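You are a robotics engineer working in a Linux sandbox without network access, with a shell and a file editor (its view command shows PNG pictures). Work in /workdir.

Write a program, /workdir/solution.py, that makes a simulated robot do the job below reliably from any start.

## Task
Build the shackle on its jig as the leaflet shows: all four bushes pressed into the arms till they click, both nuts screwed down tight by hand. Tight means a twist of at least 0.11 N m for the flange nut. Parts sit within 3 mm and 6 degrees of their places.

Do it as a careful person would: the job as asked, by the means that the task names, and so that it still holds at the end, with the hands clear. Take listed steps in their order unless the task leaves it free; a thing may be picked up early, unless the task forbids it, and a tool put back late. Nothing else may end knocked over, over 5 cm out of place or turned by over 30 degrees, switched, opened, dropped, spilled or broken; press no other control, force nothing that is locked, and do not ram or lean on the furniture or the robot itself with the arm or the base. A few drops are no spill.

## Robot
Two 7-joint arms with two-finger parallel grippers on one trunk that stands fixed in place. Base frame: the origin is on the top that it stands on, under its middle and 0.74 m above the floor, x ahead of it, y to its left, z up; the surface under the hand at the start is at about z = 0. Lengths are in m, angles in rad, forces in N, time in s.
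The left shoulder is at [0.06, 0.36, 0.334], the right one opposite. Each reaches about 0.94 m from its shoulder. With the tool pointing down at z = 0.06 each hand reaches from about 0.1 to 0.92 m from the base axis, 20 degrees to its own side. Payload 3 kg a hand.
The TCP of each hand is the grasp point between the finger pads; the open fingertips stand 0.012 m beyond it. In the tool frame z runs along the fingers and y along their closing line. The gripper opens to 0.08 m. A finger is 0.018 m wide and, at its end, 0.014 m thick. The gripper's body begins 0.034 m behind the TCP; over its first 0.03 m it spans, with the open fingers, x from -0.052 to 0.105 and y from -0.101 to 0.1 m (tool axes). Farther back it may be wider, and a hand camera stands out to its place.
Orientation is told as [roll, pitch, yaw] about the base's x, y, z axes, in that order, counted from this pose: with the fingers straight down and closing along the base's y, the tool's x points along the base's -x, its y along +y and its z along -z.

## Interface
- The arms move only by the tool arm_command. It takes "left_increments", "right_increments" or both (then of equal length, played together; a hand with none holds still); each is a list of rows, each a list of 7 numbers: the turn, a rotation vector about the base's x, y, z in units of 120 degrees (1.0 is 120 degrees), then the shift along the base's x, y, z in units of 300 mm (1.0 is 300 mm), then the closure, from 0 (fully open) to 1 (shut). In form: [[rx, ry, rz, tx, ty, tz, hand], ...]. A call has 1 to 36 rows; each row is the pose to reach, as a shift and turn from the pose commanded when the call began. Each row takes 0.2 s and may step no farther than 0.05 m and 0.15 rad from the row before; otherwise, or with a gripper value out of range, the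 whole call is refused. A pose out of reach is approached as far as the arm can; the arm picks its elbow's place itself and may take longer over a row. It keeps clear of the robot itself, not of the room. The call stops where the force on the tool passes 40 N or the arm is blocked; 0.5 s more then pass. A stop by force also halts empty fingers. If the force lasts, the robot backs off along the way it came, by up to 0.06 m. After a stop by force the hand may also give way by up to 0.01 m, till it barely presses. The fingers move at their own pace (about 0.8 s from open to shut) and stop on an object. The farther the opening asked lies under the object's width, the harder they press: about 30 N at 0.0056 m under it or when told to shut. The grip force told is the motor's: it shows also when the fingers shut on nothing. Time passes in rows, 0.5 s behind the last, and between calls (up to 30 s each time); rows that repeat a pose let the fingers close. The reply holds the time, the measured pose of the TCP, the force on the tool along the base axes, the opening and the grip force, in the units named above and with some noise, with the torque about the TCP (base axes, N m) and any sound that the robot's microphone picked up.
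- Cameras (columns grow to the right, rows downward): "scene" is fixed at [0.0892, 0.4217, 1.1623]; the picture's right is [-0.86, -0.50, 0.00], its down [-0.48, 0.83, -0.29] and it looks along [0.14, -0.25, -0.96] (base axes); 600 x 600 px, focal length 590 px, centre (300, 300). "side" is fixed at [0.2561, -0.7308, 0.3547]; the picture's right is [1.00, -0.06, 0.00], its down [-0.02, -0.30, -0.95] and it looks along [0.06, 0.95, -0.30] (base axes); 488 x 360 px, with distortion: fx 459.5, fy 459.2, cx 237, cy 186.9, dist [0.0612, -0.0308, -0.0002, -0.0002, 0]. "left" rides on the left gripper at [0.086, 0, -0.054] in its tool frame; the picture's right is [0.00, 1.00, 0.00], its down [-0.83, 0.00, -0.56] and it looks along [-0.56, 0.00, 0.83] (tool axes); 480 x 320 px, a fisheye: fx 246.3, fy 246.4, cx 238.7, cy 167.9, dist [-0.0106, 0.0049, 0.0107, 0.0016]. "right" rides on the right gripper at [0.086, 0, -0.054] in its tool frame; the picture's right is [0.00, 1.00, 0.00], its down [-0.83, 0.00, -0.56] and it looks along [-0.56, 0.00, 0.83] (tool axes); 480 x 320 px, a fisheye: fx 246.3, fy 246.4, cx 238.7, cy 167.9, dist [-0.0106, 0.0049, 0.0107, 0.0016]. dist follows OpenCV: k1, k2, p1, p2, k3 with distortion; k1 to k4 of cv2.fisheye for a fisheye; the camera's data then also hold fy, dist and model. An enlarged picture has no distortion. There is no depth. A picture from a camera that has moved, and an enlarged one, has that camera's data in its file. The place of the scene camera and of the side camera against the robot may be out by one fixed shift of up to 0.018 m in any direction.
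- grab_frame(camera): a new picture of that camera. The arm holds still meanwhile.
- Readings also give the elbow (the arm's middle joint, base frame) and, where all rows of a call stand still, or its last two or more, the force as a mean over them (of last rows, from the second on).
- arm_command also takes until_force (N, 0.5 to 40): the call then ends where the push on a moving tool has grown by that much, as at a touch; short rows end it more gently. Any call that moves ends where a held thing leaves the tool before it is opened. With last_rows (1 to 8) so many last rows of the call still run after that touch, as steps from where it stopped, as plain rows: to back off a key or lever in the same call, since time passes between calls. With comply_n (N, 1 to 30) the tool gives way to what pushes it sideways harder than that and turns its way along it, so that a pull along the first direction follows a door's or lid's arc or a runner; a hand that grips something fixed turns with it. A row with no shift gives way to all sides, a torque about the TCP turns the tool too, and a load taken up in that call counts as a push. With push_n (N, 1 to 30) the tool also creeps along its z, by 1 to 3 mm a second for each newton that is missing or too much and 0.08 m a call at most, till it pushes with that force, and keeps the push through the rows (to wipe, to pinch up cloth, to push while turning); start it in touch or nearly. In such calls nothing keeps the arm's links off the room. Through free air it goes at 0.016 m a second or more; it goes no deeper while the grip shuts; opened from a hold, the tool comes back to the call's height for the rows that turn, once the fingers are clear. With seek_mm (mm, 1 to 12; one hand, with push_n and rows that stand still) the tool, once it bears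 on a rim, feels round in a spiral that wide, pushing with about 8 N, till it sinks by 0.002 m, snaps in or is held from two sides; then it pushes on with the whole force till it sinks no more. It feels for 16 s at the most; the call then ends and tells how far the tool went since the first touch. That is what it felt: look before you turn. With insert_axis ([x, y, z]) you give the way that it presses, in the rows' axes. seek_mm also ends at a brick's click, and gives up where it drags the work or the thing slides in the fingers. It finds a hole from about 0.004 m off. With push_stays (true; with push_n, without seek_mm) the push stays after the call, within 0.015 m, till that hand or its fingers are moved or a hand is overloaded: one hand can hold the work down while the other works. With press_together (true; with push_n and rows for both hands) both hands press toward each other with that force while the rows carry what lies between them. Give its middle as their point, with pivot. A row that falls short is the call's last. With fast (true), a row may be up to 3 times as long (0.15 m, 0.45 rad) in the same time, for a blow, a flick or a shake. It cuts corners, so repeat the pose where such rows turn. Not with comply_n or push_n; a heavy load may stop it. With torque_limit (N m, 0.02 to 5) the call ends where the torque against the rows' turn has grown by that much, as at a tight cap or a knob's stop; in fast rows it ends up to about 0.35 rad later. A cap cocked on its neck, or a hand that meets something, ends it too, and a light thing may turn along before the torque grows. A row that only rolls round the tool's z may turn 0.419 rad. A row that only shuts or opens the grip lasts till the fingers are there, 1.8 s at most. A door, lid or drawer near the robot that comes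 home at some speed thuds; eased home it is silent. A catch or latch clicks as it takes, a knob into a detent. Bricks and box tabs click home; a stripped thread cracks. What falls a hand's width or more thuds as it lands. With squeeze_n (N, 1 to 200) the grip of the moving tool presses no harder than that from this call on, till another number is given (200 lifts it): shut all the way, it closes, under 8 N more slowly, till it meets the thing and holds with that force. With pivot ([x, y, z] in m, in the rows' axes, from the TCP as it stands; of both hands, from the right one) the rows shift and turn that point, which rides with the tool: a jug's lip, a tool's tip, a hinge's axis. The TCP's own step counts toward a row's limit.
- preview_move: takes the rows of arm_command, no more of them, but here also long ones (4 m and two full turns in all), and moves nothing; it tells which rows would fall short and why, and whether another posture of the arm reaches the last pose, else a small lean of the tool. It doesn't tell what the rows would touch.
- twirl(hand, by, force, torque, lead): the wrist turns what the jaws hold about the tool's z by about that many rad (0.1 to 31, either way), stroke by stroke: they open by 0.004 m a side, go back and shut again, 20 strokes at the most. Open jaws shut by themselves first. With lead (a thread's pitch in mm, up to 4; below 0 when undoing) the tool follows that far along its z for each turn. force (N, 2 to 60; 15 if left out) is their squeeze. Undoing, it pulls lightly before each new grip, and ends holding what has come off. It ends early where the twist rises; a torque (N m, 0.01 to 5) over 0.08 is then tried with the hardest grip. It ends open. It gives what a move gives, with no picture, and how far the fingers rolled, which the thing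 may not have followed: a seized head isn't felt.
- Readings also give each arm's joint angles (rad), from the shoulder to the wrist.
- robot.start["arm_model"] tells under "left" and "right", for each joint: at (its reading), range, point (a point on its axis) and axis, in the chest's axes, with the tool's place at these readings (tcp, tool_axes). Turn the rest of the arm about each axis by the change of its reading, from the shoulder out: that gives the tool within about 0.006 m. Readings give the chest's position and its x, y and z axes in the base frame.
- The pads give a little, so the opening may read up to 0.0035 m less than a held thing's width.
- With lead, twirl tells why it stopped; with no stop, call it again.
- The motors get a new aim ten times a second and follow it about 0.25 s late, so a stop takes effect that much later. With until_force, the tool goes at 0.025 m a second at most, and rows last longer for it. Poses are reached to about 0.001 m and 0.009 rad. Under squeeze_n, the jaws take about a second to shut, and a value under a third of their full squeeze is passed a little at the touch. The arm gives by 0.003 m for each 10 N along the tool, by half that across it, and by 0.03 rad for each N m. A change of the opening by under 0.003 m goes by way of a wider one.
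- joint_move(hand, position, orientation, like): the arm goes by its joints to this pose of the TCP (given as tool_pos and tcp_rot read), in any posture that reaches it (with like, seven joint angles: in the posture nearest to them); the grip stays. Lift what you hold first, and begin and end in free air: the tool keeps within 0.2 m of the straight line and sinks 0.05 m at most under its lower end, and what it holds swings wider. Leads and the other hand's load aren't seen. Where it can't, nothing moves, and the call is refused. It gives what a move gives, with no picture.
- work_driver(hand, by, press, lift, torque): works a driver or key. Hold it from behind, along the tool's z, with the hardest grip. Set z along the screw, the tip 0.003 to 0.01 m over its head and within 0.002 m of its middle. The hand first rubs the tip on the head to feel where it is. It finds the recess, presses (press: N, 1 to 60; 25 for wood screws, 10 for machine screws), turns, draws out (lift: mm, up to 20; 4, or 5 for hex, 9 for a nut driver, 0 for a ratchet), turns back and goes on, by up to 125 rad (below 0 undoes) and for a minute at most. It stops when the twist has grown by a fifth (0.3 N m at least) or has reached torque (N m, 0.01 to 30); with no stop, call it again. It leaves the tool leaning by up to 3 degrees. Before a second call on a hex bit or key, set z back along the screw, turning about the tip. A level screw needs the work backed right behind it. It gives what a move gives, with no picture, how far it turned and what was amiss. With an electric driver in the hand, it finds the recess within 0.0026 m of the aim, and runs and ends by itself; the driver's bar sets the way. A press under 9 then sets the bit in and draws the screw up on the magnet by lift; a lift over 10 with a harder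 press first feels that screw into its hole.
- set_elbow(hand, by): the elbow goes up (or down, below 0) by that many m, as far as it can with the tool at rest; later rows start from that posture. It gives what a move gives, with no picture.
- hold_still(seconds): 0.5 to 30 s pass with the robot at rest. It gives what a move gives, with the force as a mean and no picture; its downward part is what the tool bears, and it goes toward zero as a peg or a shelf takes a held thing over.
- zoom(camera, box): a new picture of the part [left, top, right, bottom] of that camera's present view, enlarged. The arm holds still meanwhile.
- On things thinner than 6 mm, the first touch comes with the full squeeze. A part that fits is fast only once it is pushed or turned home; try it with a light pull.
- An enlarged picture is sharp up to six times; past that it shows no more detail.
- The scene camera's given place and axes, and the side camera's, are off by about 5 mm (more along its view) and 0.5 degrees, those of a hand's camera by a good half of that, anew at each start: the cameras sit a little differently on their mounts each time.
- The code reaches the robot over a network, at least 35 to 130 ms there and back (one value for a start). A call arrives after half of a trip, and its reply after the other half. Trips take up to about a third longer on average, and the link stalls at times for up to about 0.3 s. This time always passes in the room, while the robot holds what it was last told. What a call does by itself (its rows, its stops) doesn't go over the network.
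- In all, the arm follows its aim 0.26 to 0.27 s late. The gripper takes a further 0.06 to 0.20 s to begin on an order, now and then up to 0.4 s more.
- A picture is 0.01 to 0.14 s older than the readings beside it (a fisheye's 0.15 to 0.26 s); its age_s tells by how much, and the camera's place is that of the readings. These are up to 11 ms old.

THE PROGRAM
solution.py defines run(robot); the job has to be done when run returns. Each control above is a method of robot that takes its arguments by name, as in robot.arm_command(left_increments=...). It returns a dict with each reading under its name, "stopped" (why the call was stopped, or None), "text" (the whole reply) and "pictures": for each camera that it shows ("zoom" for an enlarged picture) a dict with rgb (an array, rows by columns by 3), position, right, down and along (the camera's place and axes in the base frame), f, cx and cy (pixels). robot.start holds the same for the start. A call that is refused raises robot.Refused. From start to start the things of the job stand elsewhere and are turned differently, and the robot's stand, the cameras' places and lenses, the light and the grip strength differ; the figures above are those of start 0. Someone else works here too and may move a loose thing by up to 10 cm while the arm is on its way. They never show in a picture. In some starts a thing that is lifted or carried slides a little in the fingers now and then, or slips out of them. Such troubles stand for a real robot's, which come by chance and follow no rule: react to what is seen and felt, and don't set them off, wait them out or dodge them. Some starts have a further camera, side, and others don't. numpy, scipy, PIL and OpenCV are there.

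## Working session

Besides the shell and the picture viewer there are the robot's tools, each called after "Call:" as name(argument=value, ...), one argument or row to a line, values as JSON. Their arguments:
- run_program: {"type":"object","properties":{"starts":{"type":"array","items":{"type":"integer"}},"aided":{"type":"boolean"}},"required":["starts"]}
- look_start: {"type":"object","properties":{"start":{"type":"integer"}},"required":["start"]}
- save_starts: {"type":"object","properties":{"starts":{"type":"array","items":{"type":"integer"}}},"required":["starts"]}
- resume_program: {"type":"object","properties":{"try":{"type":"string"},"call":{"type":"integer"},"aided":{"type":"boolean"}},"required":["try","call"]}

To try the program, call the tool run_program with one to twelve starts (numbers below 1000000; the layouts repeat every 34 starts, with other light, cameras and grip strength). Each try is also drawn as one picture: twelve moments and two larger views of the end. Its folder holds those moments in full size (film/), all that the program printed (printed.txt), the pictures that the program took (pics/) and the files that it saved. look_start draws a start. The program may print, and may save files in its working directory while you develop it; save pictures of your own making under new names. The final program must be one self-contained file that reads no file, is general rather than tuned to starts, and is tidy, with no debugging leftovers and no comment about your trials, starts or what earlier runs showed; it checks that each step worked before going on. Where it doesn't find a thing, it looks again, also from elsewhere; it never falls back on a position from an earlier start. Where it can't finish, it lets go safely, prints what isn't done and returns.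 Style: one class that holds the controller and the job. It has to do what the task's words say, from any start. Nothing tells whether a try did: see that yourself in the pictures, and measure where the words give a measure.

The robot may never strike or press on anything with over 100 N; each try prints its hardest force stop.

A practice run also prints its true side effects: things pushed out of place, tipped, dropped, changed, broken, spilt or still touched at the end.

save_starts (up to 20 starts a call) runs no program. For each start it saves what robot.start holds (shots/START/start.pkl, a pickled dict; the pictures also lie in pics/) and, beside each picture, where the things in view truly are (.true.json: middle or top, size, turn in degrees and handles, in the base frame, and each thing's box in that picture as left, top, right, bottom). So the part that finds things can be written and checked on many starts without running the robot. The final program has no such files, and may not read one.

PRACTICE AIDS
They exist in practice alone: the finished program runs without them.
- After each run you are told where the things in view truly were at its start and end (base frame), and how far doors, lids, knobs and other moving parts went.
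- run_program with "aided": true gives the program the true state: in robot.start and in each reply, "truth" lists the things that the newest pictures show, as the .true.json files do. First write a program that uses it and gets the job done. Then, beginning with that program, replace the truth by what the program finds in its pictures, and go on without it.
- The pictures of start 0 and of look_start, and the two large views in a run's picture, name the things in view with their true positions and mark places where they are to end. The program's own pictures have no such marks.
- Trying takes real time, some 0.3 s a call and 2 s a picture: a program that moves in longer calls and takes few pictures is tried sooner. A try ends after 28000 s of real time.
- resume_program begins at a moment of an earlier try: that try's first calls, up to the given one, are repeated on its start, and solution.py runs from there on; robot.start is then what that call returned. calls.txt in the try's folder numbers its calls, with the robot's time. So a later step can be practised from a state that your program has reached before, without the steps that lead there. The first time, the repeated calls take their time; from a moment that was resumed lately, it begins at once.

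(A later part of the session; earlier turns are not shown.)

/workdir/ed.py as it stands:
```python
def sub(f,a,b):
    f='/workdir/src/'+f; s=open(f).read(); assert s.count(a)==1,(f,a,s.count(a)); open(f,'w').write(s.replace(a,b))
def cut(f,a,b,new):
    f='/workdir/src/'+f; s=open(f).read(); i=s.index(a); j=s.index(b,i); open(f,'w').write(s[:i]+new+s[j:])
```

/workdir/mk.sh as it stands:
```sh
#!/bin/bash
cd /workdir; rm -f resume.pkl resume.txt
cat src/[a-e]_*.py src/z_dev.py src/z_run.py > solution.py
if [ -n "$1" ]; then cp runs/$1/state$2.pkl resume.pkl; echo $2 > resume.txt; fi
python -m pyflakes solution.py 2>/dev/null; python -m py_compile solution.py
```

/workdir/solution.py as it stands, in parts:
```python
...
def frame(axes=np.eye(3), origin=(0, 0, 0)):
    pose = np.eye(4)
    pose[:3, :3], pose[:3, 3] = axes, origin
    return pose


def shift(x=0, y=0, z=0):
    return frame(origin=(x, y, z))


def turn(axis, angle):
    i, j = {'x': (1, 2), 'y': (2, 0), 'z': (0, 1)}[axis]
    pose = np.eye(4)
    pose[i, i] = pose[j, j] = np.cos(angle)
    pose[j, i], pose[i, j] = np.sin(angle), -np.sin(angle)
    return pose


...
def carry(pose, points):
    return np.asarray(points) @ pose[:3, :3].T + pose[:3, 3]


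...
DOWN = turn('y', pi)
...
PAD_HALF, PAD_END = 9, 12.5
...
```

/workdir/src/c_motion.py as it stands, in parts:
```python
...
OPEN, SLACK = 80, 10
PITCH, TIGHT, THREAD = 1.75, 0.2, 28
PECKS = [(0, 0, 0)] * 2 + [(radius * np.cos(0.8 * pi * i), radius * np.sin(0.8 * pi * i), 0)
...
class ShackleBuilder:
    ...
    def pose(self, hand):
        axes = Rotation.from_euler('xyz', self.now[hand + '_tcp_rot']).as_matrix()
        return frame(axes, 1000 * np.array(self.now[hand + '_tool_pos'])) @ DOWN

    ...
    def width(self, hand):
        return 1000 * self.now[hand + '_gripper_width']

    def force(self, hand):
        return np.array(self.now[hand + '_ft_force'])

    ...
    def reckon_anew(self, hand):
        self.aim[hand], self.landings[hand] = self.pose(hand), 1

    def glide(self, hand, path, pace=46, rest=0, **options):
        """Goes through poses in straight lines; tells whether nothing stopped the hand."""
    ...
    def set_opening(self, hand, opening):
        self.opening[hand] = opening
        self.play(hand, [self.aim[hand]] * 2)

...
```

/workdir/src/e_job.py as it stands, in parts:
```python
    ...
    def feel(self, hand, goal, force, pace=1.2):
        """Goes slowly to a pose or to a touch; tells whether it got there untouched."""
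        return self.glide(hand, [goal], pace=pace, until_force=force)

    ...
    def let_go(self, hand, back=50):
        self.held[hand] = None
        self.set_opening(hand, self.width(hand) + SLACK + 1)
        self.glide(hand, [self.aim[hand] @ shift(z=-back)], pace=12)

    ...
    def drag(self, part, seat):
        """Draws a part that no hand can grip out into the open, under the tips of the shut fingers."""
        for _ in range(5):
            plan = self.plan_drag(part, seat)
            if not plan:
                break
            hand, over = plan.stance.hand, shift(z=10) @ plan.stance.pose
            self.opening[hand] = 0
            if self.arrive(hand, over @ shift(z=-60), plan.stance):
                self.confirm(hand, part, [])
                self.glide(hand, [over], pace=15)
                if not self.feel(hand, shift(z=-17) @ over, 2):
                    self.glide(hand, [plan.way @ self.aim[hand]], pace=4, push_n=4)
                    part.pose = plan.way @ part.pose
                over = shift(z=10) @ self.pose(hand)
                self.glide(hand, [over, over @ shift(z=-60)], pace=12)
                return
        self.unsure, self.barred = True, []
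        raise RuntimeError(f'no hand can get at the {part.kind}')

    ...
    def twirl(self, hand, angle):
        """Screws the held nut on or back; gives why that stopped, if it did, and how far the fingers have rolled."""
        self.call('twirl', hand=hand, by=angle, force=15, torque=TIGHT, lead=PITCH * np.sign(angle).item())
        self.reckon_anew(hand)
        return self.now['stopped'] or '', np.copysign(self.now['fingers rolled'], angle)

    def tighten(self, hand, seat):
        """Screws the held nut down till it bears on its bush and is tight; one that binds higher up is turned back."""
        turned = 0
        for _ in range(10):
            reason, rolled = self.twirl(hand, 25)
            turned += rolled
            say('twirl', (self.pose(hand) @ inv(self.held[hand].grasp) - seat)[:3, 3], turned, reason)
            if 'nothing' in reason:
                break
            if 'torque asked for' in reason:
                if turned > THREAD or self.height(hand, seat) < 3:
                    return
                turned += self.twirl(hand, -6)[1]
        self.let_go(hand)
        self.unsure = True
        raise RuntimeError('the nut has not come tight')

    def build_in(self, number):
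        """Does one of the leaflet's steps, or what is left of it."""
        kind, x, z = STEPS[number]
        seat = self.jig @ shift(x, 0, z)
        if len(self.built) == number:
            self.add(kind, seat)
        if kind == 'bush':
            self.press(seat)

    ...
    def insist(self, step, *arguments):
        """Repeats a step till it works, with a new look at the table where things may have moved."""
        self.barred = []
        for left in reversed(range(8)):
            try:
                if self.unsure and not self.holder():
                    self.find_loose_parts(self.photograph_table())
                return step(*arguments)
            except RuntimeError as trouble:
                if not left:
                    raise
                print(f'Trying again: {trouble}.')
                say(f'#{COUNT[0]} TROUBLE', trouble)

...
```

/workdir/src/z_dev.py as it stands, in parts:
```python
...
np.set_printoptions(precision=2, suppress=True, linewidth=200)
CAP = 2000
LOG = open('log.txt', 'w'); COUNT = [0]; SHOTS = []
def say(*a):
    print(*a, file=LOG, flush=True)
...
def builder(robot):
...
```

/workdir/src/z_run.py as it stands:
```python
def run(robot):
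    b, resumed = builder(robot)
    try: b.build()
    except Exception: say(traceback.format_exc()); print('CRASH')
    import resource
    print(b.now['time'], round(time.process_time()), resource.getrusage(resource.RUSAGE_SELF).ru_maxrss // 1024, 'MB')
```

View /workdir/runs/033_start7/film.png

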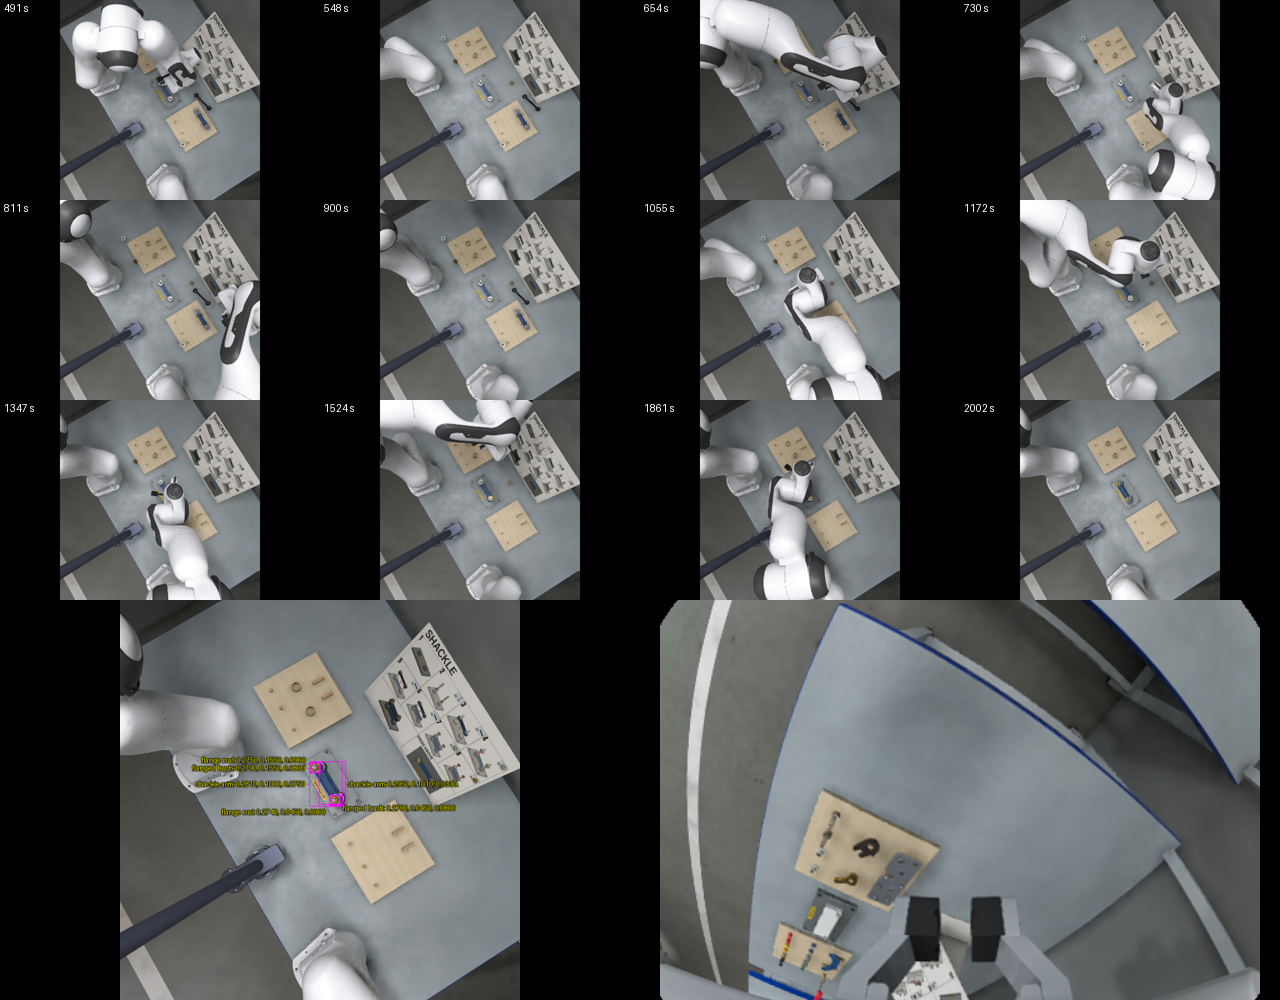

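```bash
cd /workdir; grep -v "plan_pick\|^peck\|^down\|press" runs/033_start7/log.txt | cut -c1-175 | grep -v "^ \|^Trace" | tail -n +91 | head -24; grep  -B1 -A1 "push_n" runs/033_start7/texts.txt | cut -c1-420; awk '$1>945' runs/033_start7/texts.txt | grep -v "hold_still\|preview" | cut -c1-330 | head -40
```

```text
#935 t1708 c0.0 take nut True 18.4
#938 t1712 c2.3 hand_over 
checkpoint 938
#945 t1728 c0.4 check_grip [1.32 0.01 4.84] [ 0.  1. -0.] clear0.55
rim 0.2479929876553797
#952 t1736 c0.1 put_on 
checkpoint 952
twirl [-0.86  0.86  6.08] 19.024 
twirl [-0.79  1.55  2.68] 34.732 
twirl [-0.32  1.26  2.39] 47.298 
twirl [-0.9  -1.63 -0.72] 50.317 the grip shut on nothing
#958 TROUBLE the nut has not come tight
KeyError: 'time cap'

383 arm_command {'right_increments': 14, 'until_force': 2} 627.6 right [ 502.8 -106.8   32.3] [0.0, 0.1, 0.5] 0.0 stopped in row 13 (right hand): the force on the tool changed by as much as was asked; the commanded pose now lies on the row's line, as far along as the tool got
384 arm_command {'right_increments': 18, 'push_n': 4} 629.0 right [498.4 -98.1  32.5] [0.3, -0.2, 1.0] 0.0011 stopped in row 4 (right hand): the force on the tool passed its limit at 40 N (the readings are from after the stop); the commanded pose is now the measured one
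385 arm_command {'right_increments': 7} 631.0 right [497.  -97.3 101.8] [0.6, 0.0, -0.3] 0.0005 
--
448 arm_command {'right_increments': 16, 'until_force': 2} 725.4 right [ 502.4 -104.7   32.3] [0.7, 0.4, 0.4] 0.0 stopped in row 14 (right hand): the force on the tool changed by as much as was asked; the commanded pose now lies on the row's line, as far along as the tool got
449 arm_command {'right_increments': 18, 'push_n': 4} 729.6 right [467.9 -43.7  32.2] [0.7, -1.5, 3.3] 0.0 
450 arm_command {'right_increments': 7} 731.6 right [467.4 -44.2 100.5] [0.3, 0.2, -0.4] 0.0 
--
460 arm_command {'right_increments': 13, 'until_force': 2} 764.9 right [ 484.9 -102.3   34.2] [0.2, 0.0, -0.8] 0.0001 stopped in row 13 (right hand): the force on the tool changed by as much as was asked; the commanded pose now lies on the row's line, as far along as the tool got
461 arm_command {'right_increments': 10, 'push_n': 4} 766.2 right [479.8 -96.5  34.2] [0.6, 1.0, 1.6] 0.0001 stopped in row 4 (right hand): the force on the tool passed its limit at 40 N (the readings are from after the stop); the commanded pose is now the measured one
462 arm_command {'right_increments': 7} 768.2 right [479.6 -96.7 105.6] [0.3, 0.2, 0.2] 0.0001 
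--
529 arm_command {'right_increments': 16, 'until_force': 2} 861.2 right [472.5 -44.6  32.3] [0.5, 0.4, -0.5] 0.0001 stopped in row 15 (right hand): the force on the tool changed by as much as was asked; the commanded pose now lies on the row's line, as far along as the tool got
530 arm_command {'right_increments': 10, 'push_n': 4} 862.8 right [465.7 -34.8  32.4] [-0.3, 0.3, 0.1] 0.0001 stopped in row 5 (right hand): the force on the tool passed its limit at 40 N (the readings are from after the stop); the commanded pose is now the measured one
531 arm_command {'right_increments': 7} 864.8 right [466.3 -34.1 102.5] [-0.3, -0.2, 0.5] 0.0001 
946 arm_command {'right_increments': 1} 1729.4 right [299.6 155.3 135.7] [-0.2, -1.1, -0.6] 0.0182 
947 arm_command {'right_increments': 2} 1730.4 right [300.8 156.8 127. ] [0.1, -0.2, 0.1] 0.0182 
948 arm_command {'right_increments': 2} 1731.5 right [304.4 156.  126.6] [-0.3, -0.2, 0.2] 0.0182 
949 arm_command {'right_increments': 7, 'until_force': 4} 1732.8 right [305.1 155.7 124.9] [-0.3, 0.5, 0.6] 0.0182 stopped in row 4 (right hand): the force on the tool changed by as much as was asked; the commanded pose now lies on the row's line, as far along as the tool got
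950 arm_command {'right_increments': 1} 1733.6 right [305.  155.8 126.1] [-0.7, 0.3, -0.1] 0.0182 
951 arm_command {'right_increments': 2} 1734.6 right [301.3 156.1 125.6] [0.1, -0.1, -0.3] 0.0182 
952 arm_command {'right_increments': 9, 'until_force': 7} 1736.5 right [299.8 155.4 122.5] [-0.5, -0.2, 0.3] 0.0182 stopped in row 6 (right hand): the force on the tool changed by as much as was asked; the commanded pose now lies on the row's line, as far along as the tool got
953 twirl {'hand': 'right', 'by': 25, 'force': 15, 'torque': 0.2, 'lead': 1.75} 1800.5 right [299.8 154.5 117.1] [0.7, -0.9, 0.3] 0.0295 fingers rolled: 19.024 ; strokes: 7
954 twirl {'hand': 'right', 'by': 25, 'force': 15, 'torque': 0.2, 'lead': 1.75} 1861.5 right [299.9 155.2 113.7] [0.9, 0.3, 0.2] 0.0295 fingers rolled: 15.708 ; strokes: 6
955 twirl {'hand': 'right', 'by': 25, 'force': 15, 'torque': 0.2, 'lead': 1.75} 1927.9 right [300.  154.7 113.4] [-0.1, -0.1, -0.9] 0.0298 fingers rolled: 12.566 ; strokes: 6
956 twirl {'hand': 'right', 'by': 25, 'force': 15, 'torque': 0.2, 'lead': 1.75} 1964.4 right [300.4 152.8 110.3] [-0.3, 0.4, -0.2] 0.0001 fingers rolled: 3.019 ; strokes: 3 ; stopped: the grip shut on nothing
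957 arm_command {'right_increments': 2} 1965.8 right [300.3 152.8 110.3] [0.3, -0.5, -0.1] 0.0114 
958 arm_command {'right_increments': 5} 1967.4 right [300.4 151.3 161.8] [0.7, 0.2, -0.6] 0.0114 
960 arm_command {'right_increments': 31} 1974.9 right [ 136.1 -820.5  398.8] [0.9, 0.3, 0.5] 0.0114 
962 arm_command {'left_increments': 24} 1980.9 left [390.2  97.3 387.5] [-0.2, -0.1, 0.5] 0.0357 
963 arm_command {'left_increments': 2} 1981.9 left [390.1 100.2 387.1] [-0.4, -0.4, 0.5] 0.0357 
970 arm_command {'left_increments': 9} 1986.6 left [390.1 298.8 391.1] [0.1, -0.5, -0.9] 0.0357 
971 arm_command {'left_increments': 2} 1987.6 left [391.4 301.  386.2] [0.0, -1.0, 0.1] 0.0357 
972 arm_command {'left_increments': 2} 1988.6 left [391.6 301.1 384.9] [-0.3, -0.7, -0.4] 0.0357 
973 arm_command {'left_increments': 2} 1989.6 left [390.5 299.4 387.1] [-0.4, -0.6, 0.0] 0.0357 
980 arm_command {'left_increments': 10} 1994.7 left [392.4 500.8 386.4] [0.0, -0.3, 0.1] 0.0357 
981 arm_command {'left_increments': 2} 1995.7 left [391.3 501.  386.2] [0.0, -0.6, -0.7] 0.0357 
```

```bash
cd /workdir; python - <<'E'
from ed import *
cut('e_job.py','    def tighten','    def build_in','''    def tighten(self, hand, seat):
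        """Screws the held nut down till it bears on its bush and is tight; one that binds higher up is turned back."""
        start, turned = self.height(hand, seat), 0
        for _ in range(8):
            height = min(self.height(hand, seat), max(0, start - turned * PITCH / (2 * pi)) + 1)
            self.held[hand].grasp = shift(z=NUT_GRIP) @ DOWN
            self.set_opening(hand, max(self.width(hand), 19 + SLACK))
            self.feel(hand, frame(self.aim[hand][:3, :3], carry(seat, (0, 0, height + NUT_GRIP))), 4)
            reason, rolled = self.twirl(hand, 25)
            turned += rolled
            say('twirl', (self.pose(hand) @ inv(self.held[hand].grasp) - seat)[:3, 3], turned, reason)
            if 'nothing' in reason:
                break
            if 'torque asked for' in reason:
                if turned > THREAD or self.height(hand, seat) < 3:
                    return
                turned += self.twirl(hand, -6)[1]
        self.let_go(hand)
        self.unsure = True
        raise RuntimeError('the nut has not come tight')

''')
sub('c_motion.py','PITCH, TIGHT, THREAD = 1.75, 0.2, 28','PITCH, TIGHT, THREAD, NUT_GRIP = 1.75, 0.2, 28, 17')
E
cat > z_drag.py <<'E'

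def run(robot):
    b,_=builder(robot); b.now=robot.start; h='right'; b.reckon_anew(h); b.opening[h]=0
    def where():
        r=robot.grab_frame(camera='right'); t=[t for t in r['truth']['things' ] if 'twin' in t['name']] if isinstance(r['truth'],dict) else [t for t in r['truth'] if 'twin' in t['name']]
        return (1000*np.array(t[0]['centre']),t[0]['yaw']) if t else None
    b.glide(h,[shift(z=50)@b.aim[h]],pace=12); R=b.aim[h][:3,:3]
    for name,way,pace,opts,press,pitch in (('p2',(-30,50),4,dict(push_n=2),0,0),('p4slow',(0,-50),1.5,dict(push_n=4),0,0),('pos',(0,50),4,dict(until_force=15),.7,0),
          ('p3 tilt',(0,-50),3,dict(push_n=3),0,.35),('p3 tilt',(0,50),3,dict(push_n=3),0,.35),('pos side',(30,0),2,dict(until_force=15),.5,0),('p2 side',(-30,0),2,dict(push_n=2),0,0),('p2',(0,-50),2,dict(push_n=2),0,0),('p1',(0,50),2,dict(push_n=1),0,0),('pos',(0,-50),2,dict(until_force=15),0,0)):
        c,y=where(); P=shift(c[0],c[1],20)@frame(R)@turn('y',pitch)@shift(PAD_HALF*np.sign(pitch),0,-PAD_END)
        b.glide(h,[shift(z=40)@P,shift(z=8)@P],pace=12); t=b.feel(h,shift(z=-6)@P,2); p0=b.pose(h)[:3,3]
        ok=b.glide(h,[shift(*way,-press)@b.aim[h]],pace=pace,**opts); f=b.force(h); p1=b.pose(h)[:3,3]; st=b.now['stopped']
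        b.glide(h,[shift(z=50)@b.pose(h)],pace=12); c2,y2=where()
        print(name,way,'touch',not t,'z',round(p0[2],1),'hand',p1-p0,'part',c2-c,y2-y,f,(st or '')[:70])
E
./mk.sh 030_start7 307; cat src/[a-e]_*.py src/z_dev.py z_drag.py > solution.py
```

```text
(no output)
```

Call:
resume_program(
  try="033_start7",
  call=383,
  aided=true,
)

```text
start 7: the program ran to its end; ended at 737 s after 61 calls; force stops 0; side effects: none; picture: runs/034_start7/film.png
truly, at the start (base frame, m): shackle arm middle [0.435, 0.369, 0.027], turned -91.0 degrees; shackle arm middle [0.397, -0.16, 0.027], turned -90.0 degrees; shackle bolt middle [0.257, 0.22, 0.046], turned -97.0 degrees; shackle bolt middle [0.36, 0.544, 0.01], turned 3.0 degrees; twin spacer middle [0.461, -0.074, 0.011], turned 102.0 degrees; flanged bush middle [0.25, 0.523, 0.01], turned 156.0 degrees; flanged bush middle [0.291, 0.382, 0.022], turned -91.0 degrees; flanged bush middle [0.178, -0.17, 0.01], turned 114.0 degrees; flanged bush middle [0.22, -0.224, 0.022], turned -132.0 degrees; flange nut middle [0.239, 0.358, 0.013], turned 151.0 degrees; flange nut middle [0.286, 0.011, 0.019], turned -79.0 degrees; leaflet middle [0.634, 0.08, 0.133], turned -91.0 degrees; bolt kit board middle [0.363, 0.37, 0.01], turned -91.0 degrees; spacer kit board middle [0.325, -0.16, 0.01], turned -90.0 degrees
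truly, at the end (base frame, m): shackle arm middle [0.3, 0.101, 0.031], turned 90.0 degrees; shackle arm middle [0.397, -0.16, 0.027], turned -90.0 degrees; shackle bolt middle [0.3, 0.045, 0.058], turned -150.0 degrees; shackle bolt middle [0.3, 0.155, 0.058], turned 150.0 degrees; twin spacer middle [0.488, -0.088, 0.011], turned 102.0 degrees; flanged bush middle [0.25, 0.523, 0.01], turned 156.0 degrees; flanged bush middle [0.3, 0.156, 0.036], turned -164.0 degrees; flanged bush middle [0.3, 0.046, 0.036], turned 121.0 degrees; flanged bush middle [0.22, -0.224, 0.022], turned -132.0 degrees; flange nut middle [0.239, 0.358, 0.013], turned 152.0 degrees; flange nut middle [0.469, 0.059, 0.007], turned -165.0 degrees; spacer kit board middle [0.325, -0.16, 0.01], turned -90.0 degrees; leaflet middle [0.635, 0.08, 0.133], turned -91.0 degrees
p2 (-30, 50) touch True z 32.3 hand [-30.  50.   0.] part [-19.  33.   0.] 0.0 [ 0.5 -0.4  0.3] 
p4slow (0, -50) touch True z 32.2 hand [ -0.4 -49.    0. ] part [  0. -48.   0.] -1.0 [-0.9  2.3  5.6] 
pos (0, 50) touch True z 32.3 hand [-0.3 48.8  0. ] part [ 1. 35.  0.] 0.0 [ 0.8 -1.8  4.3] 
p3 tilt (0, -50) touch True z 34.6 hand [ -3.3 -50.7  -6.6] part [  3. -13.   0.] 2.0 [0.3 1.2 0.7] 
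p3 tilt (0, 50) touch True z 34.4 hand [ 0.  49.1  0.3] part [ 0. 43.  0.] 0.0 [ 0.3 -2.9  6.4] 
pos side (30, 0) touch True z 32.5 hand [30.8 -1.4 -0.2] part [21. -1.  0.] 0.0 [ 0.4 -0.9  0.6] 
p2 side (-30, 0) touch True z 32.4 hand [-29.5   0.5  -0.1] part [-23.   1.   0.] -2.0 [ 0.9 -0.1  3. ] 
p2 (0, -50) touch True z 32.2 hand [  0.  -49.2   0.1] part [  0. -38.   0.] 0.0 [-0.3  0.7  3.5] 
p1 (0, 50) touch True z 32.4 hand [ 0.4 49.4  0.1] part [ 0. 24.  0.] 0.0 [-1.   0.4  0.2] 
pos (0, -50) touch True z 32.3 hand [ -0.2 -50.7   1.9] part [  2. -17.   0.] -1.0 [-1.4  1.7  3.3]
```

```bash
cd /workdir; python - <<'E'
from ed import *
sub('e_job.py','''                    self.glide(hand, [plan.way @ self.aim[hand]], pace=4, push_n=4)
                    part.pose = plan.way @ part.pose
''','''                    self.glide(hand, [plan.way @ self.aim[hand]], pace=1.5, push_n=3.5)
                    part.pose = shift(*0.95 * (self.pose(hand) - over)[:2, 3]) @ part.pose
''')
sub('e_job.py','reversed(range(8))','reversed(range(10))')
sub('z_dev.py','CAP = 2000','CAP = 2400')
E
./mk.sh
```

```text
(no output)
```

Call:
run_program(
  starts=[68,43,44,46,47,48,49,53,61,64],
)

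```text
start 68: the program ran to its end; ended at 1489 s after 621 calls; force stops 0; side effects: none; picture: runs/035_start68/film.png
truly, at the start (base frame, m): shackle arm middle [0.403, 0.456, 0.027], turned -92.0 degrees; shackle arm middle [0.284, -0.064, 0.027], turned -92.0 degrees; shackle bolt middle [0.255, 0.61, 0.046], turned -13.0 degrees; shackle bolt middle [0.317, 0.356, 0.058], turned 56.0 degrees; twin spacer middle [0.242, 0.066, 0.011], turned 178.0 degrees; flanged bush middle [0.187, 0.478, 0.01], turned 59.0 degrees; flanged bush middle [0.287, 0.409, 0.022], turned -175.0 degrees; flanged bush middle [0.126, -0.169, 0.022], turned -158.0 degrees; flanged bush middle [0.265, -0.234, 0.01], turned 128.0 degrees; flange nut middle [0.289, 0.195, 0.019], turned -30.0 degrees; flange nut middle [0.092, 0.008, 0.014], turned 139.0 degrees; leaflet middle [0.646, 0.277, 0.133], turned -92.0 degrees; bolt kit board middle [0.331, 0.458, 0.01], turned -92.0 degrees; spacer kit board middle [0.212, -0.062, 0.01], turned -92.0 degrees
truly, at the end (base frame, m): shackle arm middle [0.3, 0.2, 0.031], turned 90.0 degrees; shackle arm middle [0.3, 0.2, 0.075], turned -90.0 degrees; shackle bolt middle [0.3, 0.255, 0.058], turned -156.0 degrees; shackle bolt middle [0.3, 0.145, 0.058], turned 24.0 degrees; twin spacer middle [0.3, 0.2, 0.057], turned 90.0 degrees; flanged bush middle [0.3, 0.145, 0.08], turned -6.0 degrees; flanged bush middle [0.3, 0.145, 0.036], turned 161.0 degrees; flanged bush middle [0.301, 0.255, 0.08], turned 88.0 degrees; flanged bush middle [0.3, 0.255, 0.036], turned 126.0 degrees; flange nut middle [0.3, 0.145, 0.097], turned -36.0 degrees; flange nut middle [0.3, 0.255, 0.097], turned -155.0 degrees
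Trying again: the left hand finds no way.
Trying again: the nut is not where it was.
The shackle is built.
1489.4 286 315 MB

start 43: the program ran to its end; ended at 1283 s after 531 calls; force stops 0; side effects: none; picture: runs/035_start43/film.png
truly, at the start (base frame, m): shackle arm middle [0.431, 0.342, 0.027], turned -87.0 degrees; shackle arm middle [0.416, -0.133, 0.027], turned -91.0 degrees; shackle bolt middle [0.488, 0.405, 0.046], turned 132.0 degrees; shackle bolt middle [0.286, 0.497, 0.046], turned 5.0 degrees; twin spacer middle [0.387, 0.125, 0.018], turned 152.0 degrees; flanged bush middle [0.241, 0.412, 0.022], turned 70.0 degrees; flanged bush middle [0.329, 0.266, 0.022], turned -37.0 degrees; flanged bush middle [0.171, -0.196, 0.01], turned -5.0 degrees; flanged bush middle [0.244, -0.313, 0.01], turned 57.0 degrees; flange nut middle [0.285, 0.224, 0.019], turned -177.0 degrees; flange nut middle [0.306, -0.048, 0.019], turned 74.0 degrees; leaflet middle [0.631, 0.017, 0.133], turned -96.0 degrees; bolt kit board middle [0.359, 0.338, 0.01], turned -87.0 degrees; spacer kit board middle [0.344, -0.132, 0.01], turned -91.0 degrees
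truly, at the end (base frame, m): shackle arm middle [0.3, 0.1, 0.075], turned -90.0 degrees; shackle arm middle [0.3, 0.1, 0.031], turned -90.0 degrees; shackle bolt middle [0.3, 0.155, 0.058], turned 84.0 degrees; shackle bolt middle [0.3, 0.045, 0.058], turned -96.0 degrees; twin spacer middle [0.3, 0.1, 0.057], turned -90.0 degrees; flanged bush middle [0.3, 0.155, 0.08], turned 12.0 degrees; flanged bush middle [0.3, 0.045, 0.036], turned -95.0 degrees; flanged bush middle [0.3, 0.155, 0.036], turned -125.0 degrees; flanged bush middle [0.3, 0.045, 0.08], turned 119.0 degrees; flange nut middle [0.3, 0.155, 0.097], turned -96.0 degrees; flange nut middle [0.3, 0.045, 0.097], turned 22.0 degrees
Trying again: the spacer is not where it was.
The shackle is built.
1282.8 154 310 MB

start 44: the program ran to its end; ended at 1188 s after 561 calls; force stops 0; side effects: none; picture: runs/035_start44/film.png
truly, at the start (base frame, m): shackle arm middle [0.4, 0.282, 0.027], turned -89.0 degrees; shackle arm middle [0.394, -0.219, 0.027], turned -88.0 degrees; shackle bolt middle [0.406, 0.149, 0.046], turned -115.0 degrees; shackle bolt middle [0.368, 0.075, 0.046], turned -64.0 degrees; twin spacer middle [0.238, -0.086, 0.018], turned 118.0 degrees; flanged bush middle [0.217, 0.342, 0.022], turned 84.0 degrees; flanged bush middle [0.187, 0.236, 0.01], turned 20.0 degrees; flanged bush middle [0.283, -0.256, 0.022], turned 89.0 degrees; flanged bush middle [0.288, -0.408, 0.01], turned 59.0 degrees; flange nut middle [0.162, 0.121, 0.007], turned -61.0 degrees; flange nut middle [0.281, -0.188, 0.019], turned -124.0 degrees; leaflet middle [0.614, 0.05, 0.133], turned -97.0 degrees; spacer kit board middle [0.322, -0.222, 0.01], turned -88.0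 degrees
truly, at the end (base frame, m): shackle arm middle [0.3, 0.0, 0.075], turned -90.0 degrees; shackle arm middle [0.3, 0.0, 0.031], turned -90.0 degrees; shackle bolt middle [0.3, 0.055, 0.058], turned 144.0 degrees; shackle bolt middle [0.3, -0.055, 0.058], turned -156.0 degrees; twin spacer middle [0.3, 0.0, 0.057], turned 90.0 degrees; flanged bush middle [0.3, 0.055, 0.08], turned 26.0 degrees; flanged bush middle [0.3, 0.055, 0.036], turned 111.0 degrees; flanged bush middle [0.3, -0.055, 0.08], turned 120.0 degrees; flanged bush middle [0.3, -0.055, 0.036], turned 123.0 degrees; flange nut middle [0.3, -0.055, 0.097], turned -155.0 degrees; flange nut middle [0.3, 0.055, 0.097], turned -156.0 degrees
Trying again: the nut is not where it was.
The shackle is built.
1188.2 153 314 MB

start 46: the program ran to its end; ended at 1110 s after 483 calls; force stops 0; side effects: none; picture: runs/035_start46/film.png
truly, at the start (base frame, m): shackle arm middle [0.382, 0.041, 0.027], turned -98.0 degrees; shackle arm middle [0.424, -0.476, 0.027], turned -98.0 degrees; shackle bolt middle [0.193, 0.173, 0.046], turned -166.0 degrees; shackle bolt middle [0.306, 0.143, 0.058], turned 67.0 degrees; twin spacer middle [0.412, -0.194, 0.011], turned -135.0 degrees; flanged bush middle [0.256, 0.165, 0.022], turned -14.0 degrees; flanged bush middle [0.177, 0.066, 0.01], turned 106.0 degrees; flanged bush middle [0.18, -0.46, 0.01], turned -16.0 degrees; flanged bush middle [0.295, -0.528, 0.022], turned 3.0 degrees; flange nut middle [0.197, -0.043, 0.019], turned 27.0 degrees; flange nut middle [0.354, -0.421, 0.019], turned -131.0 degrees; spacer kit board middle [0.352, -0.466, 0.01], turned -98.0 degrees; bolt kit board middle [0.311, 0.051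, 0.01], turned -98.0 degrees; leaflet middle [0.637, -0.3, 0.133], turned -95.0 degrees
truly, at the end (base frame, m): shackle arm middle [0.3, -0.2, 0.031], turned -90.0 degrees; shackle arm middle [0.299, -0.2, 0.075], turned 90.0 degrees; shackle bolt middle [0.3, -0.145, 0.058], turned 144.0 degrees; shackle bolt middle [0.3, -0.255, 0.058], turned 25.0 degrees; twin spacer middle [0.299, -0.2, 0.057], turned -90.0 degrees; flanged bush middle [0.299, -0.145, 0.08], turned 137.0 degrees; flanged bush middle [0.299, -0.145, 0.036], turned 137.0 degrees; flanged bush middle [0.299, -0.255, 0.08], turned 97.0 degrees; flanged bush middle [0.3, -0.255, 0.036], turned 32.0 degrees; flange nut middle [0.3, -0.145, 0.097], turned -96.0 degrees; flange nut middle [0.3, -0.255, 0.097], turned -94.0 degrees
The shackle is built.
1109.7 135 313 MB

start 47: the program ran to its end; ended at 1225 s after 551 calls; force stops 0; side effects: none; picture: runs/035_start47/film.png
truly, at the start (base frame, m): shackle arm middle [0.41, 0.461, 0.027], turned -95.0 degrees; shackle arm middle [0.296, -0.044, 0.027], turned -71.0 degrees; shackle bolt middle [0.459, 0.276, 0.046], turned -128.0 degrees; shackle bolt middle [0.265, 0.178, 0.058], turned 8.0 degrees; twin spacer middle [0.37, 0.213, 0.011], turned -87.0 degrees; flanged bush middle [0.252, 0.603, 0.01], turned -67.0 degrees; flanged bush middle [0.237, 0.423, 0.022], turned -86.0 degrees; flanged bush middle [0.15, -0.013, 0.022], turned -24.0 degrees; flanged bush middle [0.121, -0.155, 0.01], turned 112.0 degrees; flange nut middle [0.329, 0.358, 0.019], turned 64.0 degrees; flange nut middle [0.228, 0.043, 0.019], turned 173.0 degrees; leaflet middle [0.626, 0.154, 0.133], turned -90.0 degrees;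 bolt kit board middle [0.338, 0.468, 0.01], turned -95.0 degrees
truly, at the end (base frame, m): shackle arm middle [0.3, 0.2, 0.031], turned 90.0 degrees; shackle arm middle [0.3, 0.2, 0.075], turned -90.0 degrees; shackle bolt middle [0.3, 0.255, 0.058], turned 84.0 degrees; shackle bolt middle [0.3, 0.145, 0.058], turned -96.0 degrees; twin spacer middle [0.3, 0.2, 0.057], turned -90.0 degrees; flanged bush middle [0.3, 0.255, 0.08], turned -174.0 degrees; flanged bush middle [0.3, 0.145, 0.08], turned -90.0 degrees; flanged bush middle [0.3, 0.255, 0.036], turned 51.0 degrees; flanged bush middle [0.3, 0.145, 0.036], turned 61.0 degrees; flange nut middle [0.3, 0.145, 0.097], turned -97.0 degrees; flange nut middle [0.3, 0.255, 0.097], turned -175.0 degrees
Trying again: the bush is not where it was.
The shackle is built.
1224.6 200 315 MB

start 48: the program ran to its end; ended at 1500 s after 736 calls; force stops 0; side effects: none; picture: runs/035_start48/film.png
truly, at the start (base frame, m): shackle arm middle [0.387, 0.059, 0.027], turned -94.0 degrees; shackle arm middle [0.416, -0.453, 0.027], turned -87.0 degrees; shackle bolt middle [0.477, 0.068, 0.046], turned 159.0 degrees; shackle bolt middle [0.328, 0.049, 0.058], turned 179.0 degrees; twin spacer middle [0.259, -0.257, 0.022], turned 136.0 degrees; flanged bush middle [0.293, 0.125, 0.022], turned 125.0 degrees; flanged bush middle [0.158, 0.083, 0.01], turned -103.0 degrees; flanged bush middle [0.172, -0.435, 0.01], turned 119.0 degrees; flanged bush middle [0.302, -0.552, 0.022], turned -161.0 degrees; flange nut middle [0.197, -0.115, 0.007], turned 38.0 degrees; flange nut middle [0.334, -0.386, 0.019], turned -72.0 degrees; leaflet middle [0.607, -0.232, 0.133], turned -94.0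 degrees; spacer kit board middle [0.344, -0.456, 0.01], turned -87.0 degrees; bolt kit board middle [0.315, 0.064, 0.01], turned -94.0 degrees
truly, at the end (base frame, m): shackle arm middle [0.3, -0.2, 0.031], turned -90.0 degrees; shackle arm middle [0.3, -0.2, 0.075], turned 90.0 degrees; shackle bolt middle [0.3, -0.145, 0.058], turned -96.0 degrees; shackle bolt middle [0.3, -0.255, 0.058], turned 24.0 degrees; twin spacer middle [0.3, -0.2, 0.057], turned -90.0 degrees; flanged bush middle [0.3, -0.255, 0.08], turned -86.0 degrees; flanged bush middle [0.3, -0.145, 0.08], turned -131.0 degrees; flanged bush middle [0.3, -0.145, 0.036], turned -151.0 degrees; flanged bush middle [0.3, -0.255, 0.036], turned -127.0 degrees; flange nut middle [0.3, -0.145, 0.097], turned -156.0 degrees; flange nut middle [0.3, -0.255, 0.097], turned 145.0 degrees
Trying again: the spacer is not where it was.
Trying again: the nut has slipped out of the fingers.
The shackle is built.
1499.9 274 313 MB

start 49: the program ran to its end; ended at 1557 s after 1034 calls; force stops 0; side effects: none; picture: runs/035_start49/film.png
truly, at the start (base frame, m): shackle arm middle [0.397, 0.46, 0.027], turned -90.0 degrees; shackle arm middle [0.329, -0.066, 0.027], turned -84.0 degrees; shackle bolt middle [0.277, 0.243, 0.058], turned 90.0 degrees; shackle bolt middle [0.469, 0.432, 0.046], turned 34.0 degrees; twin spacer middle [0.245, -0.234, 0.018], turned -116.0 degrees; flanged bush middle [0.259, 0.574, 0.022], turned -26.0 degrees; flanged bush middle [0.343, 0.435, 0.022], turned 102.0 degrees; flanged bush middle [0.206, -0.04, 0.022], turned 21.0 degrees; flanged bush middle [0.094, -0.173, 0.01], turned -2.0 degrees; flange nut middle [0.168, 0.243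, 0.007], turned -39.0 degrees; flange nut middle [0.175, 0.136, 0.007], turned 132.0 degrees; leaflet middle [0.582, 0.126, 0.133], turned -91.0 degrees; bolt kit board middle [0.325, 0.46, 0.01], turned -90.0 degrees
truly, at the end (base frame, m): shackle arm middle [0.3, 0.2, 0.031], turned 90.0 degrees; shackle arm middle [0.3, 0.2, 0.075], turned -90.0 degrees; shackle bolt middle [0.3, 0.145, 0.058], turned 84.0 degrees; shackle bolt middle [0.3, 0.255, 0.058], turned 31.0 degrees; twin spacer middle [0.3, 0.2, 0.057], turned 90.0 degrees; flanged bush middle [0.3, 0.145, 0.08], turned -117.0 degrees; flanged bush middle [0.3, 0.255, 0.036], turned 68.0 degrees; flanged bush middle [0.3, 0.145, 0.036], turned 60.0 degrees; flanged bush middle [0.3, 0.255, 0.08], turned -89.0 degrees; flange nut middle [0.16, 0.334, 0.007], turned -38.0 degrees; flange nut middle [0.3, 0.145, 0.097], turned 24.0 degrees
Trying again: the nut is not where it was.
Trying again: no hand can get at the nut.
Trying again: no hand can get at the nut.
Trying again: no hand can get at the nut.
Trying again: no hand can get at the nut.
Trying again: no hand can get at the nut.
Trying again: no hand can get at the nut.
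Trying again: no hand can get at the nut.
Trying again: no hand can get at the nut.
Given up, as no hand can get at the nut. Not built in: nut
1557.2 344 313 MB

start 53: the program ran to its end; ended at 1459 s after 987 calls; force stops 0; side effects: none; picture: runs/035_start53/film.png
truly, at the start (base frame, m): shackle arm middle [0.391, 0.347, 0.027], turned -79.0 degrees; shackle arm middle [0.409, -0.169, 0.027], turned -76.0 degrees; shackle bolt middle [0.319, 0.497, 0.046], turned 55.0 degrees; shackle bolt middle [0.31, 0.098, 0.058], turned 55.0 degrees; twin spacer middle [0.429, 0.089, 0.011], turned 16.0 degrees; flanged bush middle [0.189, 0.339, 0.014], turned -66.0 degrees; flanged bush middle [0.246, 0.297, 0.022], turned 158.0 degrees; flanged bush middle [0.268, -0.187, 0.022], turned -70.0 degrees; flanged bush middle [0.189, -0.285, 0.01], turned 18.0 degrees; flange nut middle [0.194, 0.166, 0.007], turned 65.0 degrees; flange nut middle [0.191, 0.11, 0.007], turned 164.0 degrees; bolt kit board middle [0.321, 0.333, 0.01], turned -79.0 degrees; leaflet middle [0.633, 0.134, 0.133], turned -95.0 degrees; spacer kit board middle [0.339, -0.187, 0.01], turned -76.0 degrees
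truly, at the end (base frame, m): shackle arm middle [0.3, 0.101, 0.031], turned -90.0 degrees; shackle arm middle [0.3, 0.1, 0.075], turned -90.0 degrees; shackle bolt middle [0.3, 0.155, 0.058], turned -31.0 degrees; shackle bolt middle [0.3, 0.045, 0.058], turned -29.0 degrees; twin spacer middle [0.3, 0.101, 0.057], turned 90.0 degrees; flanged bush middle [0.167, 0.322, 0.01], turned -4.0 degrees; flanged bush middle [0.3, 0.046, 0.036], turned 11.0 degrees; flanged bush middle [0.3, 0.156, 0.036], turned -50.0 degrees; flanged bush middle [0.3, 0.045, 0.08], turned -136.0 degrees; flange nut middle [0.194, 0.166, 0.007], turned 65.0 degrees; flange nut middle [0.191, 0.11, 0.007], turned 164.0 degrees
Trying again: the bush is not where it was.
Trying again: the bush is not where it was.
Trying again: the bush is not where it was.
Trying again: the bush is not where it was.
Trying again: no hand can get at the bush.
Trying again: no hand can get at the bush.
Trying again: no hand can get at the bush.
Trying again: no hand can get at the bush.
Trying again: no hand can get at the bush.
Trying again: no hand can get at the bush.
Trying again: no hand can get at the bush.
Trying again: no hand can get at the bush.
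Given up, as no hand can get at the bush. Not built in: bush, nut, nut
1459.0 371 314 MB

start 61: the program ran to its end; ended at 1589 s after 822 calls; force stops 0; side effects: none; picture: runs/035_start61/film.png
truly, at the start (base frame, m): shackle arm middle [0.425, 0.135, 0.027], turned -88.0 degrees; shackle arm middle [0.404, -0.345, 0.027], turned -87.0 degrees; shackle bolt middle [0.228, 0.038, 0.046], turned 101.0 degrees; shackle bolt middle [0.174, -0.15, 0.046], turned 91.0 degrees; twin spacer middle [0.356, -0.499, 0.012], turned 170.0 degrees; flanged bush middle [0.266, 0.172, 0.022], turned -14.0 degrees; flanged bush middle [0.164, 0.125, 0.01], turned 81.0 degrees; flanged bush middle [0.174, -0.373, 0.01], turned -11.0 degrees; flanged bush middle [0.219, -0.526, 0.01], turned -20.0 degrees; flange nut middle [0.348, 0.035, 0.019], turned -137.0 degrees; flange nut middle [0.088, -0.166, 0.007], turned -118.0 degrees; leaflet middle [0.647, -0.189, 0.133], turned -92.0 degrees; spacer kit board middle [0.332, -0.348, 0.01], turned -87.0 degrees; bolt kit board middle [0.353, 0.132, 0.01], turned -88.0 degrees
truly, at the end (base frame, m): shackle arm middle [0.3, -0.1, 0.075], turned -90.0 degrees; shackle arm middle [0.3, -0.1, 0.031], turned -90.0 degrees; shackle bolt middle [0.3, -0.155, 0.058], turned -155.0 degrees; shackle bolt middle [0.3, -0.045, 0.058], turned 144.0 degrees; twin spacer middle [0.3, -0.1, 0.057], turned 90.0 degrees; flanged bush middle [0.3, -0.155, 0.036], turned -31.0 degrees; flanged bush middle [0.3, -0.045, 0.036], turned 108.0 degrees; flanged bush middle [0.3, -0.155, 0.08], turned -60.0 degrees; flanged bush middle [0.3, -0.045, 0.08], turned 137.0 degrees; flange nut middle [0.3, -0.045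, 0.097], turned -156.0 degrees; flange nut middle [0.3, -0.155, 0.097], turned 84.0 degrees
Trying again: the bush is not where it was.
Trying again: the spacer has slipped out of the fingers.
Trying again: the nut has slipped out of the fingers.
Trying again: the nut has slipped out of the fingers.
The shackle is built.
1588.6 228 308 MB

start 64: the program ran to its end; ended at 1505 s after 633 calls; force stops 0; side effects: none; picture: runs/035_start64/film.png
truly, at the start (base frame, m): shackle arm middle [0.419, 0.258, 0.027], turned -83.0 degrees; shackle arm middle [0.43, -0.272, 0.027], turned -100.0 degrees; shackle bolt middle [0.237, 0.421, 0.01], turned 50.0 degrees; shackle bolt middle [0.186, 0.191, 0.046], turned 134.0 degrees; twin spacer middle [0.162, -0.027, 0.011], turned -84.0 degrees; flanged bush middle [0.245, 0.309, 0.022], turned 46.0 degrees; flanged bush middle [0.219, 0.254, 0.01], turned -64.0 degrees; flanged bush middle [0.342, -0.277, 0.022], turned -112.0 degrees; flanged bush middle [0.18, -0.297, 0.01], turned 174.0 degrees; flange nut middle [0.096, 0.021, 0.007], turned 78.0 degrees; flange nut middle [0.39, -0.226, 0.019], turned 112.0 degrees; leaflet middle [0.628, -0.053, 0.133], turned -93.0 degrees; spacer kit board middle [0.359, -0.259, 0.01], turned -100.0 degrees; bolt kit board middle [0.348, 0.249, 0.01], turned -83.0 degrees
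truly, at the end (base frame, m): shackle arm middle [0.3, 0.0, 0.075], turned -90.0 degrees; shackle arm middle [0.3, 0.0, 0.031], turned -90.0 degrees; shackle bolt middle [0.3, 0.055, 0.058], turned -96.0 degrees; shackle bolt middle [0.3, -0.055, 0.058], turned 84.0 degrees; twin spacer middle [0.3, 0.0, 0.057], turned -90.0 degrees; flanged bush middle [0.3, -0.055, 0.08], turned -19.0 degrees; flanged bush middle [0.301, 0.055, 0.036], turned -11.0 degrees; flanged bush middle [0.3, -0.055, 0.036], turned -87.0 degrees; flanged bush middle [0.3, 0.055, 0.08], turned 127.0 degrees; flange nut middle [0.3, 0.055, 0.097], turned 23.0 degrees; flange nut middle [0.3, -0.055, 0.097], turned 24.0 degrees
Trying again: the bolt is not where it was.
The shackle is built.
1504.7 278 314 MB
```

```bash
cd /workdir
grep -v "^peck\|^down\|press" runs/035_start53/log.txt | grep -n "drag\|TROUBLE\|checkpoint\|inspect bush\|take bush" | cut -c1-150 | sed -n 14,52p; grep -h -A1 push_n runs/035_start*/texts.txt | grep push_n | cut -c1-200; grep "checkpoint" runs/035_start49/log.txt | tail -2
```

```text
50:checkpoint 269
53:checkpoint 290
55:#297 t468 c0.2 inspect bush [ 267.61 -186.63   12.  ] lean0.0 yaw-0.0 d[ 0.05 -0.04  0.  ] clear0.59
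57:#302 t476 c0.1 inspect bush [ 267.64 -186.61   12.  ] lean0.0 yaw-0.0 d[0.03 0.02 0.  ] clear0.59
59:#306 t481 c0.0 take bush True 28.6
60:checkpoint 307
63:checkpoint 327
70:checkpoint 346
73:checkpoint 358
80:checkpoint 371
83:checkpoint 383
85:#388 t627 c0.2 inspect bush [ 585.08 -597.18   15.47] lean89.7 yaw36.2 d[4.31 4.89 0.05] clear0.05
86:#388 TROUBLE the bush is not where it was
89:#427 t686 c0.3 inspect bush [513.03 144.29  10.11] lean70.6 yaw-3.1 d[1.52 1.9  0.76] clear0.15
90:#427 TROUBLE the bush is not where it was
94:#483 t772 c0.2 inspect bush [ 188.89 -285.3    20.  ] lean180.0 yaw180.0 d[-0.25 -0.74  0.  ] clear0.62
96:#487 t785 c0.2 inspect bush [ 189.08 -285.23   20.  ] lean180.0 yaw180.0 d[ 0.18  0.07 -0.  ] clear0.55
98:#493 t802 c0.0 take bush True 18.2
100:#506 t830 c0.0 take bush True 28.8
102:checkpoint 509
105:checkpoint 531
110:#531 t882 c18.5 plan_drag left [188.74 335.64  45.04] lean50.0 yaw-15.0 way [ -0. -70.]
111:#537 t909 c0.2 inspect bush [198.38 343.34  14.92] lean89.9 yaw-146.6 d[0.06 0.05 0.57] clear0.53
112:#542 t927 c19.0 drag 
115:#542 t927 c24.2 plan_drag left [179.09 271.2   45.51] lean50.0 yaw-15.0 way [ 10.35 -38.64]
116:#546 t955 c0.2 inspect bush [190.31 274.75  14.89] lean89.7 yaw-151.8 d[ 1.39 -4.19 -0.  ] clear0.02
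117:#546 t955 c24.7 drag 
118:#546 TROUBLE the bush is not where it was
121:#594 plan_drag failed
122:#594 t997 c2.4 drag 
123:#594 TROUBLE no hand can get at the bush
126:#643 plan_drag failed
127:#643 t1053 c1.9 drag 
128:#643 TROUBLE no hand can get at the bush
131:#693 plan_drag failed
132:#693 t1110 c2.0 drag 
133:#693 TROUBLE no hand can get at the bush
136:#741 plan_drag failed
137:#741 t1166 c2.4 drag 
353 arm_command {'left_increments': 27, 'push_n': 3.5} 578.5 left [407.6 206.   34. ] [-0.6, 1.2, 3.6] 0.0 
540 arm_command {'left_increments': 36, 'push_n': 3.5} 922.2 left [170.2 287.8  26.7] [-0.4, -0.9, 0.1] 0.0 
541 arm_command {'left_increments': 11, 'push_n': 3.5} 925.0 left [178.8 267.8  34.2] [-0.3, 0.0, 0.4] 0.0 
158 arm_command {'left_increments': 36, 'push_n': 3.5} 289.7 left [290.1 401.9  19.7] [-0.5, -0.3, 0.7] 0.0 
159 arm_command {'left_increments': 11, 'push_n': 3.5} 292.6 left [313.2 407.9  31.4] [0.1, -0.5, 0.5] 0.0 
321 arm_command {'right_increments': 36, 'push_n': 3.5} 556.2 right [190.4  81.7  32.1] [1.1, -1.2, 3.9] 0.0 
322 arm_command {'right_increments': 11, 'push_n': 3.5} 559.1 right [174.4  86.1  32.2] [1.9, -1.4, 3.9] 0.0 
494 arm_command {'right_increments': 36, 'push_n': 3.5} 1064.2 right [80.6 52.4 15.2] [1.4, -4.1, 7.2] 0.0 
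495 arm_command {'right_increments': 31, 'push_n': 3.5} 1071.0 right [80.5 99.8 15.3] [0.7, -4.5, 4.6] 0.0 
557 arm_command {'right_increments': 36, 'push_n': 3.5} 1194.0 right [86.8 67.8 27.2] [0.5, -2.7, 8.0] 0.0 
558 arm_command {'right_increments': 31, 'push_n': 3.5} 1200.8 right [ 86.6 114.4  27.6] [0.5, -2.1, 9.0] 0.0 
checkpoint 547
checkpoint 558
```

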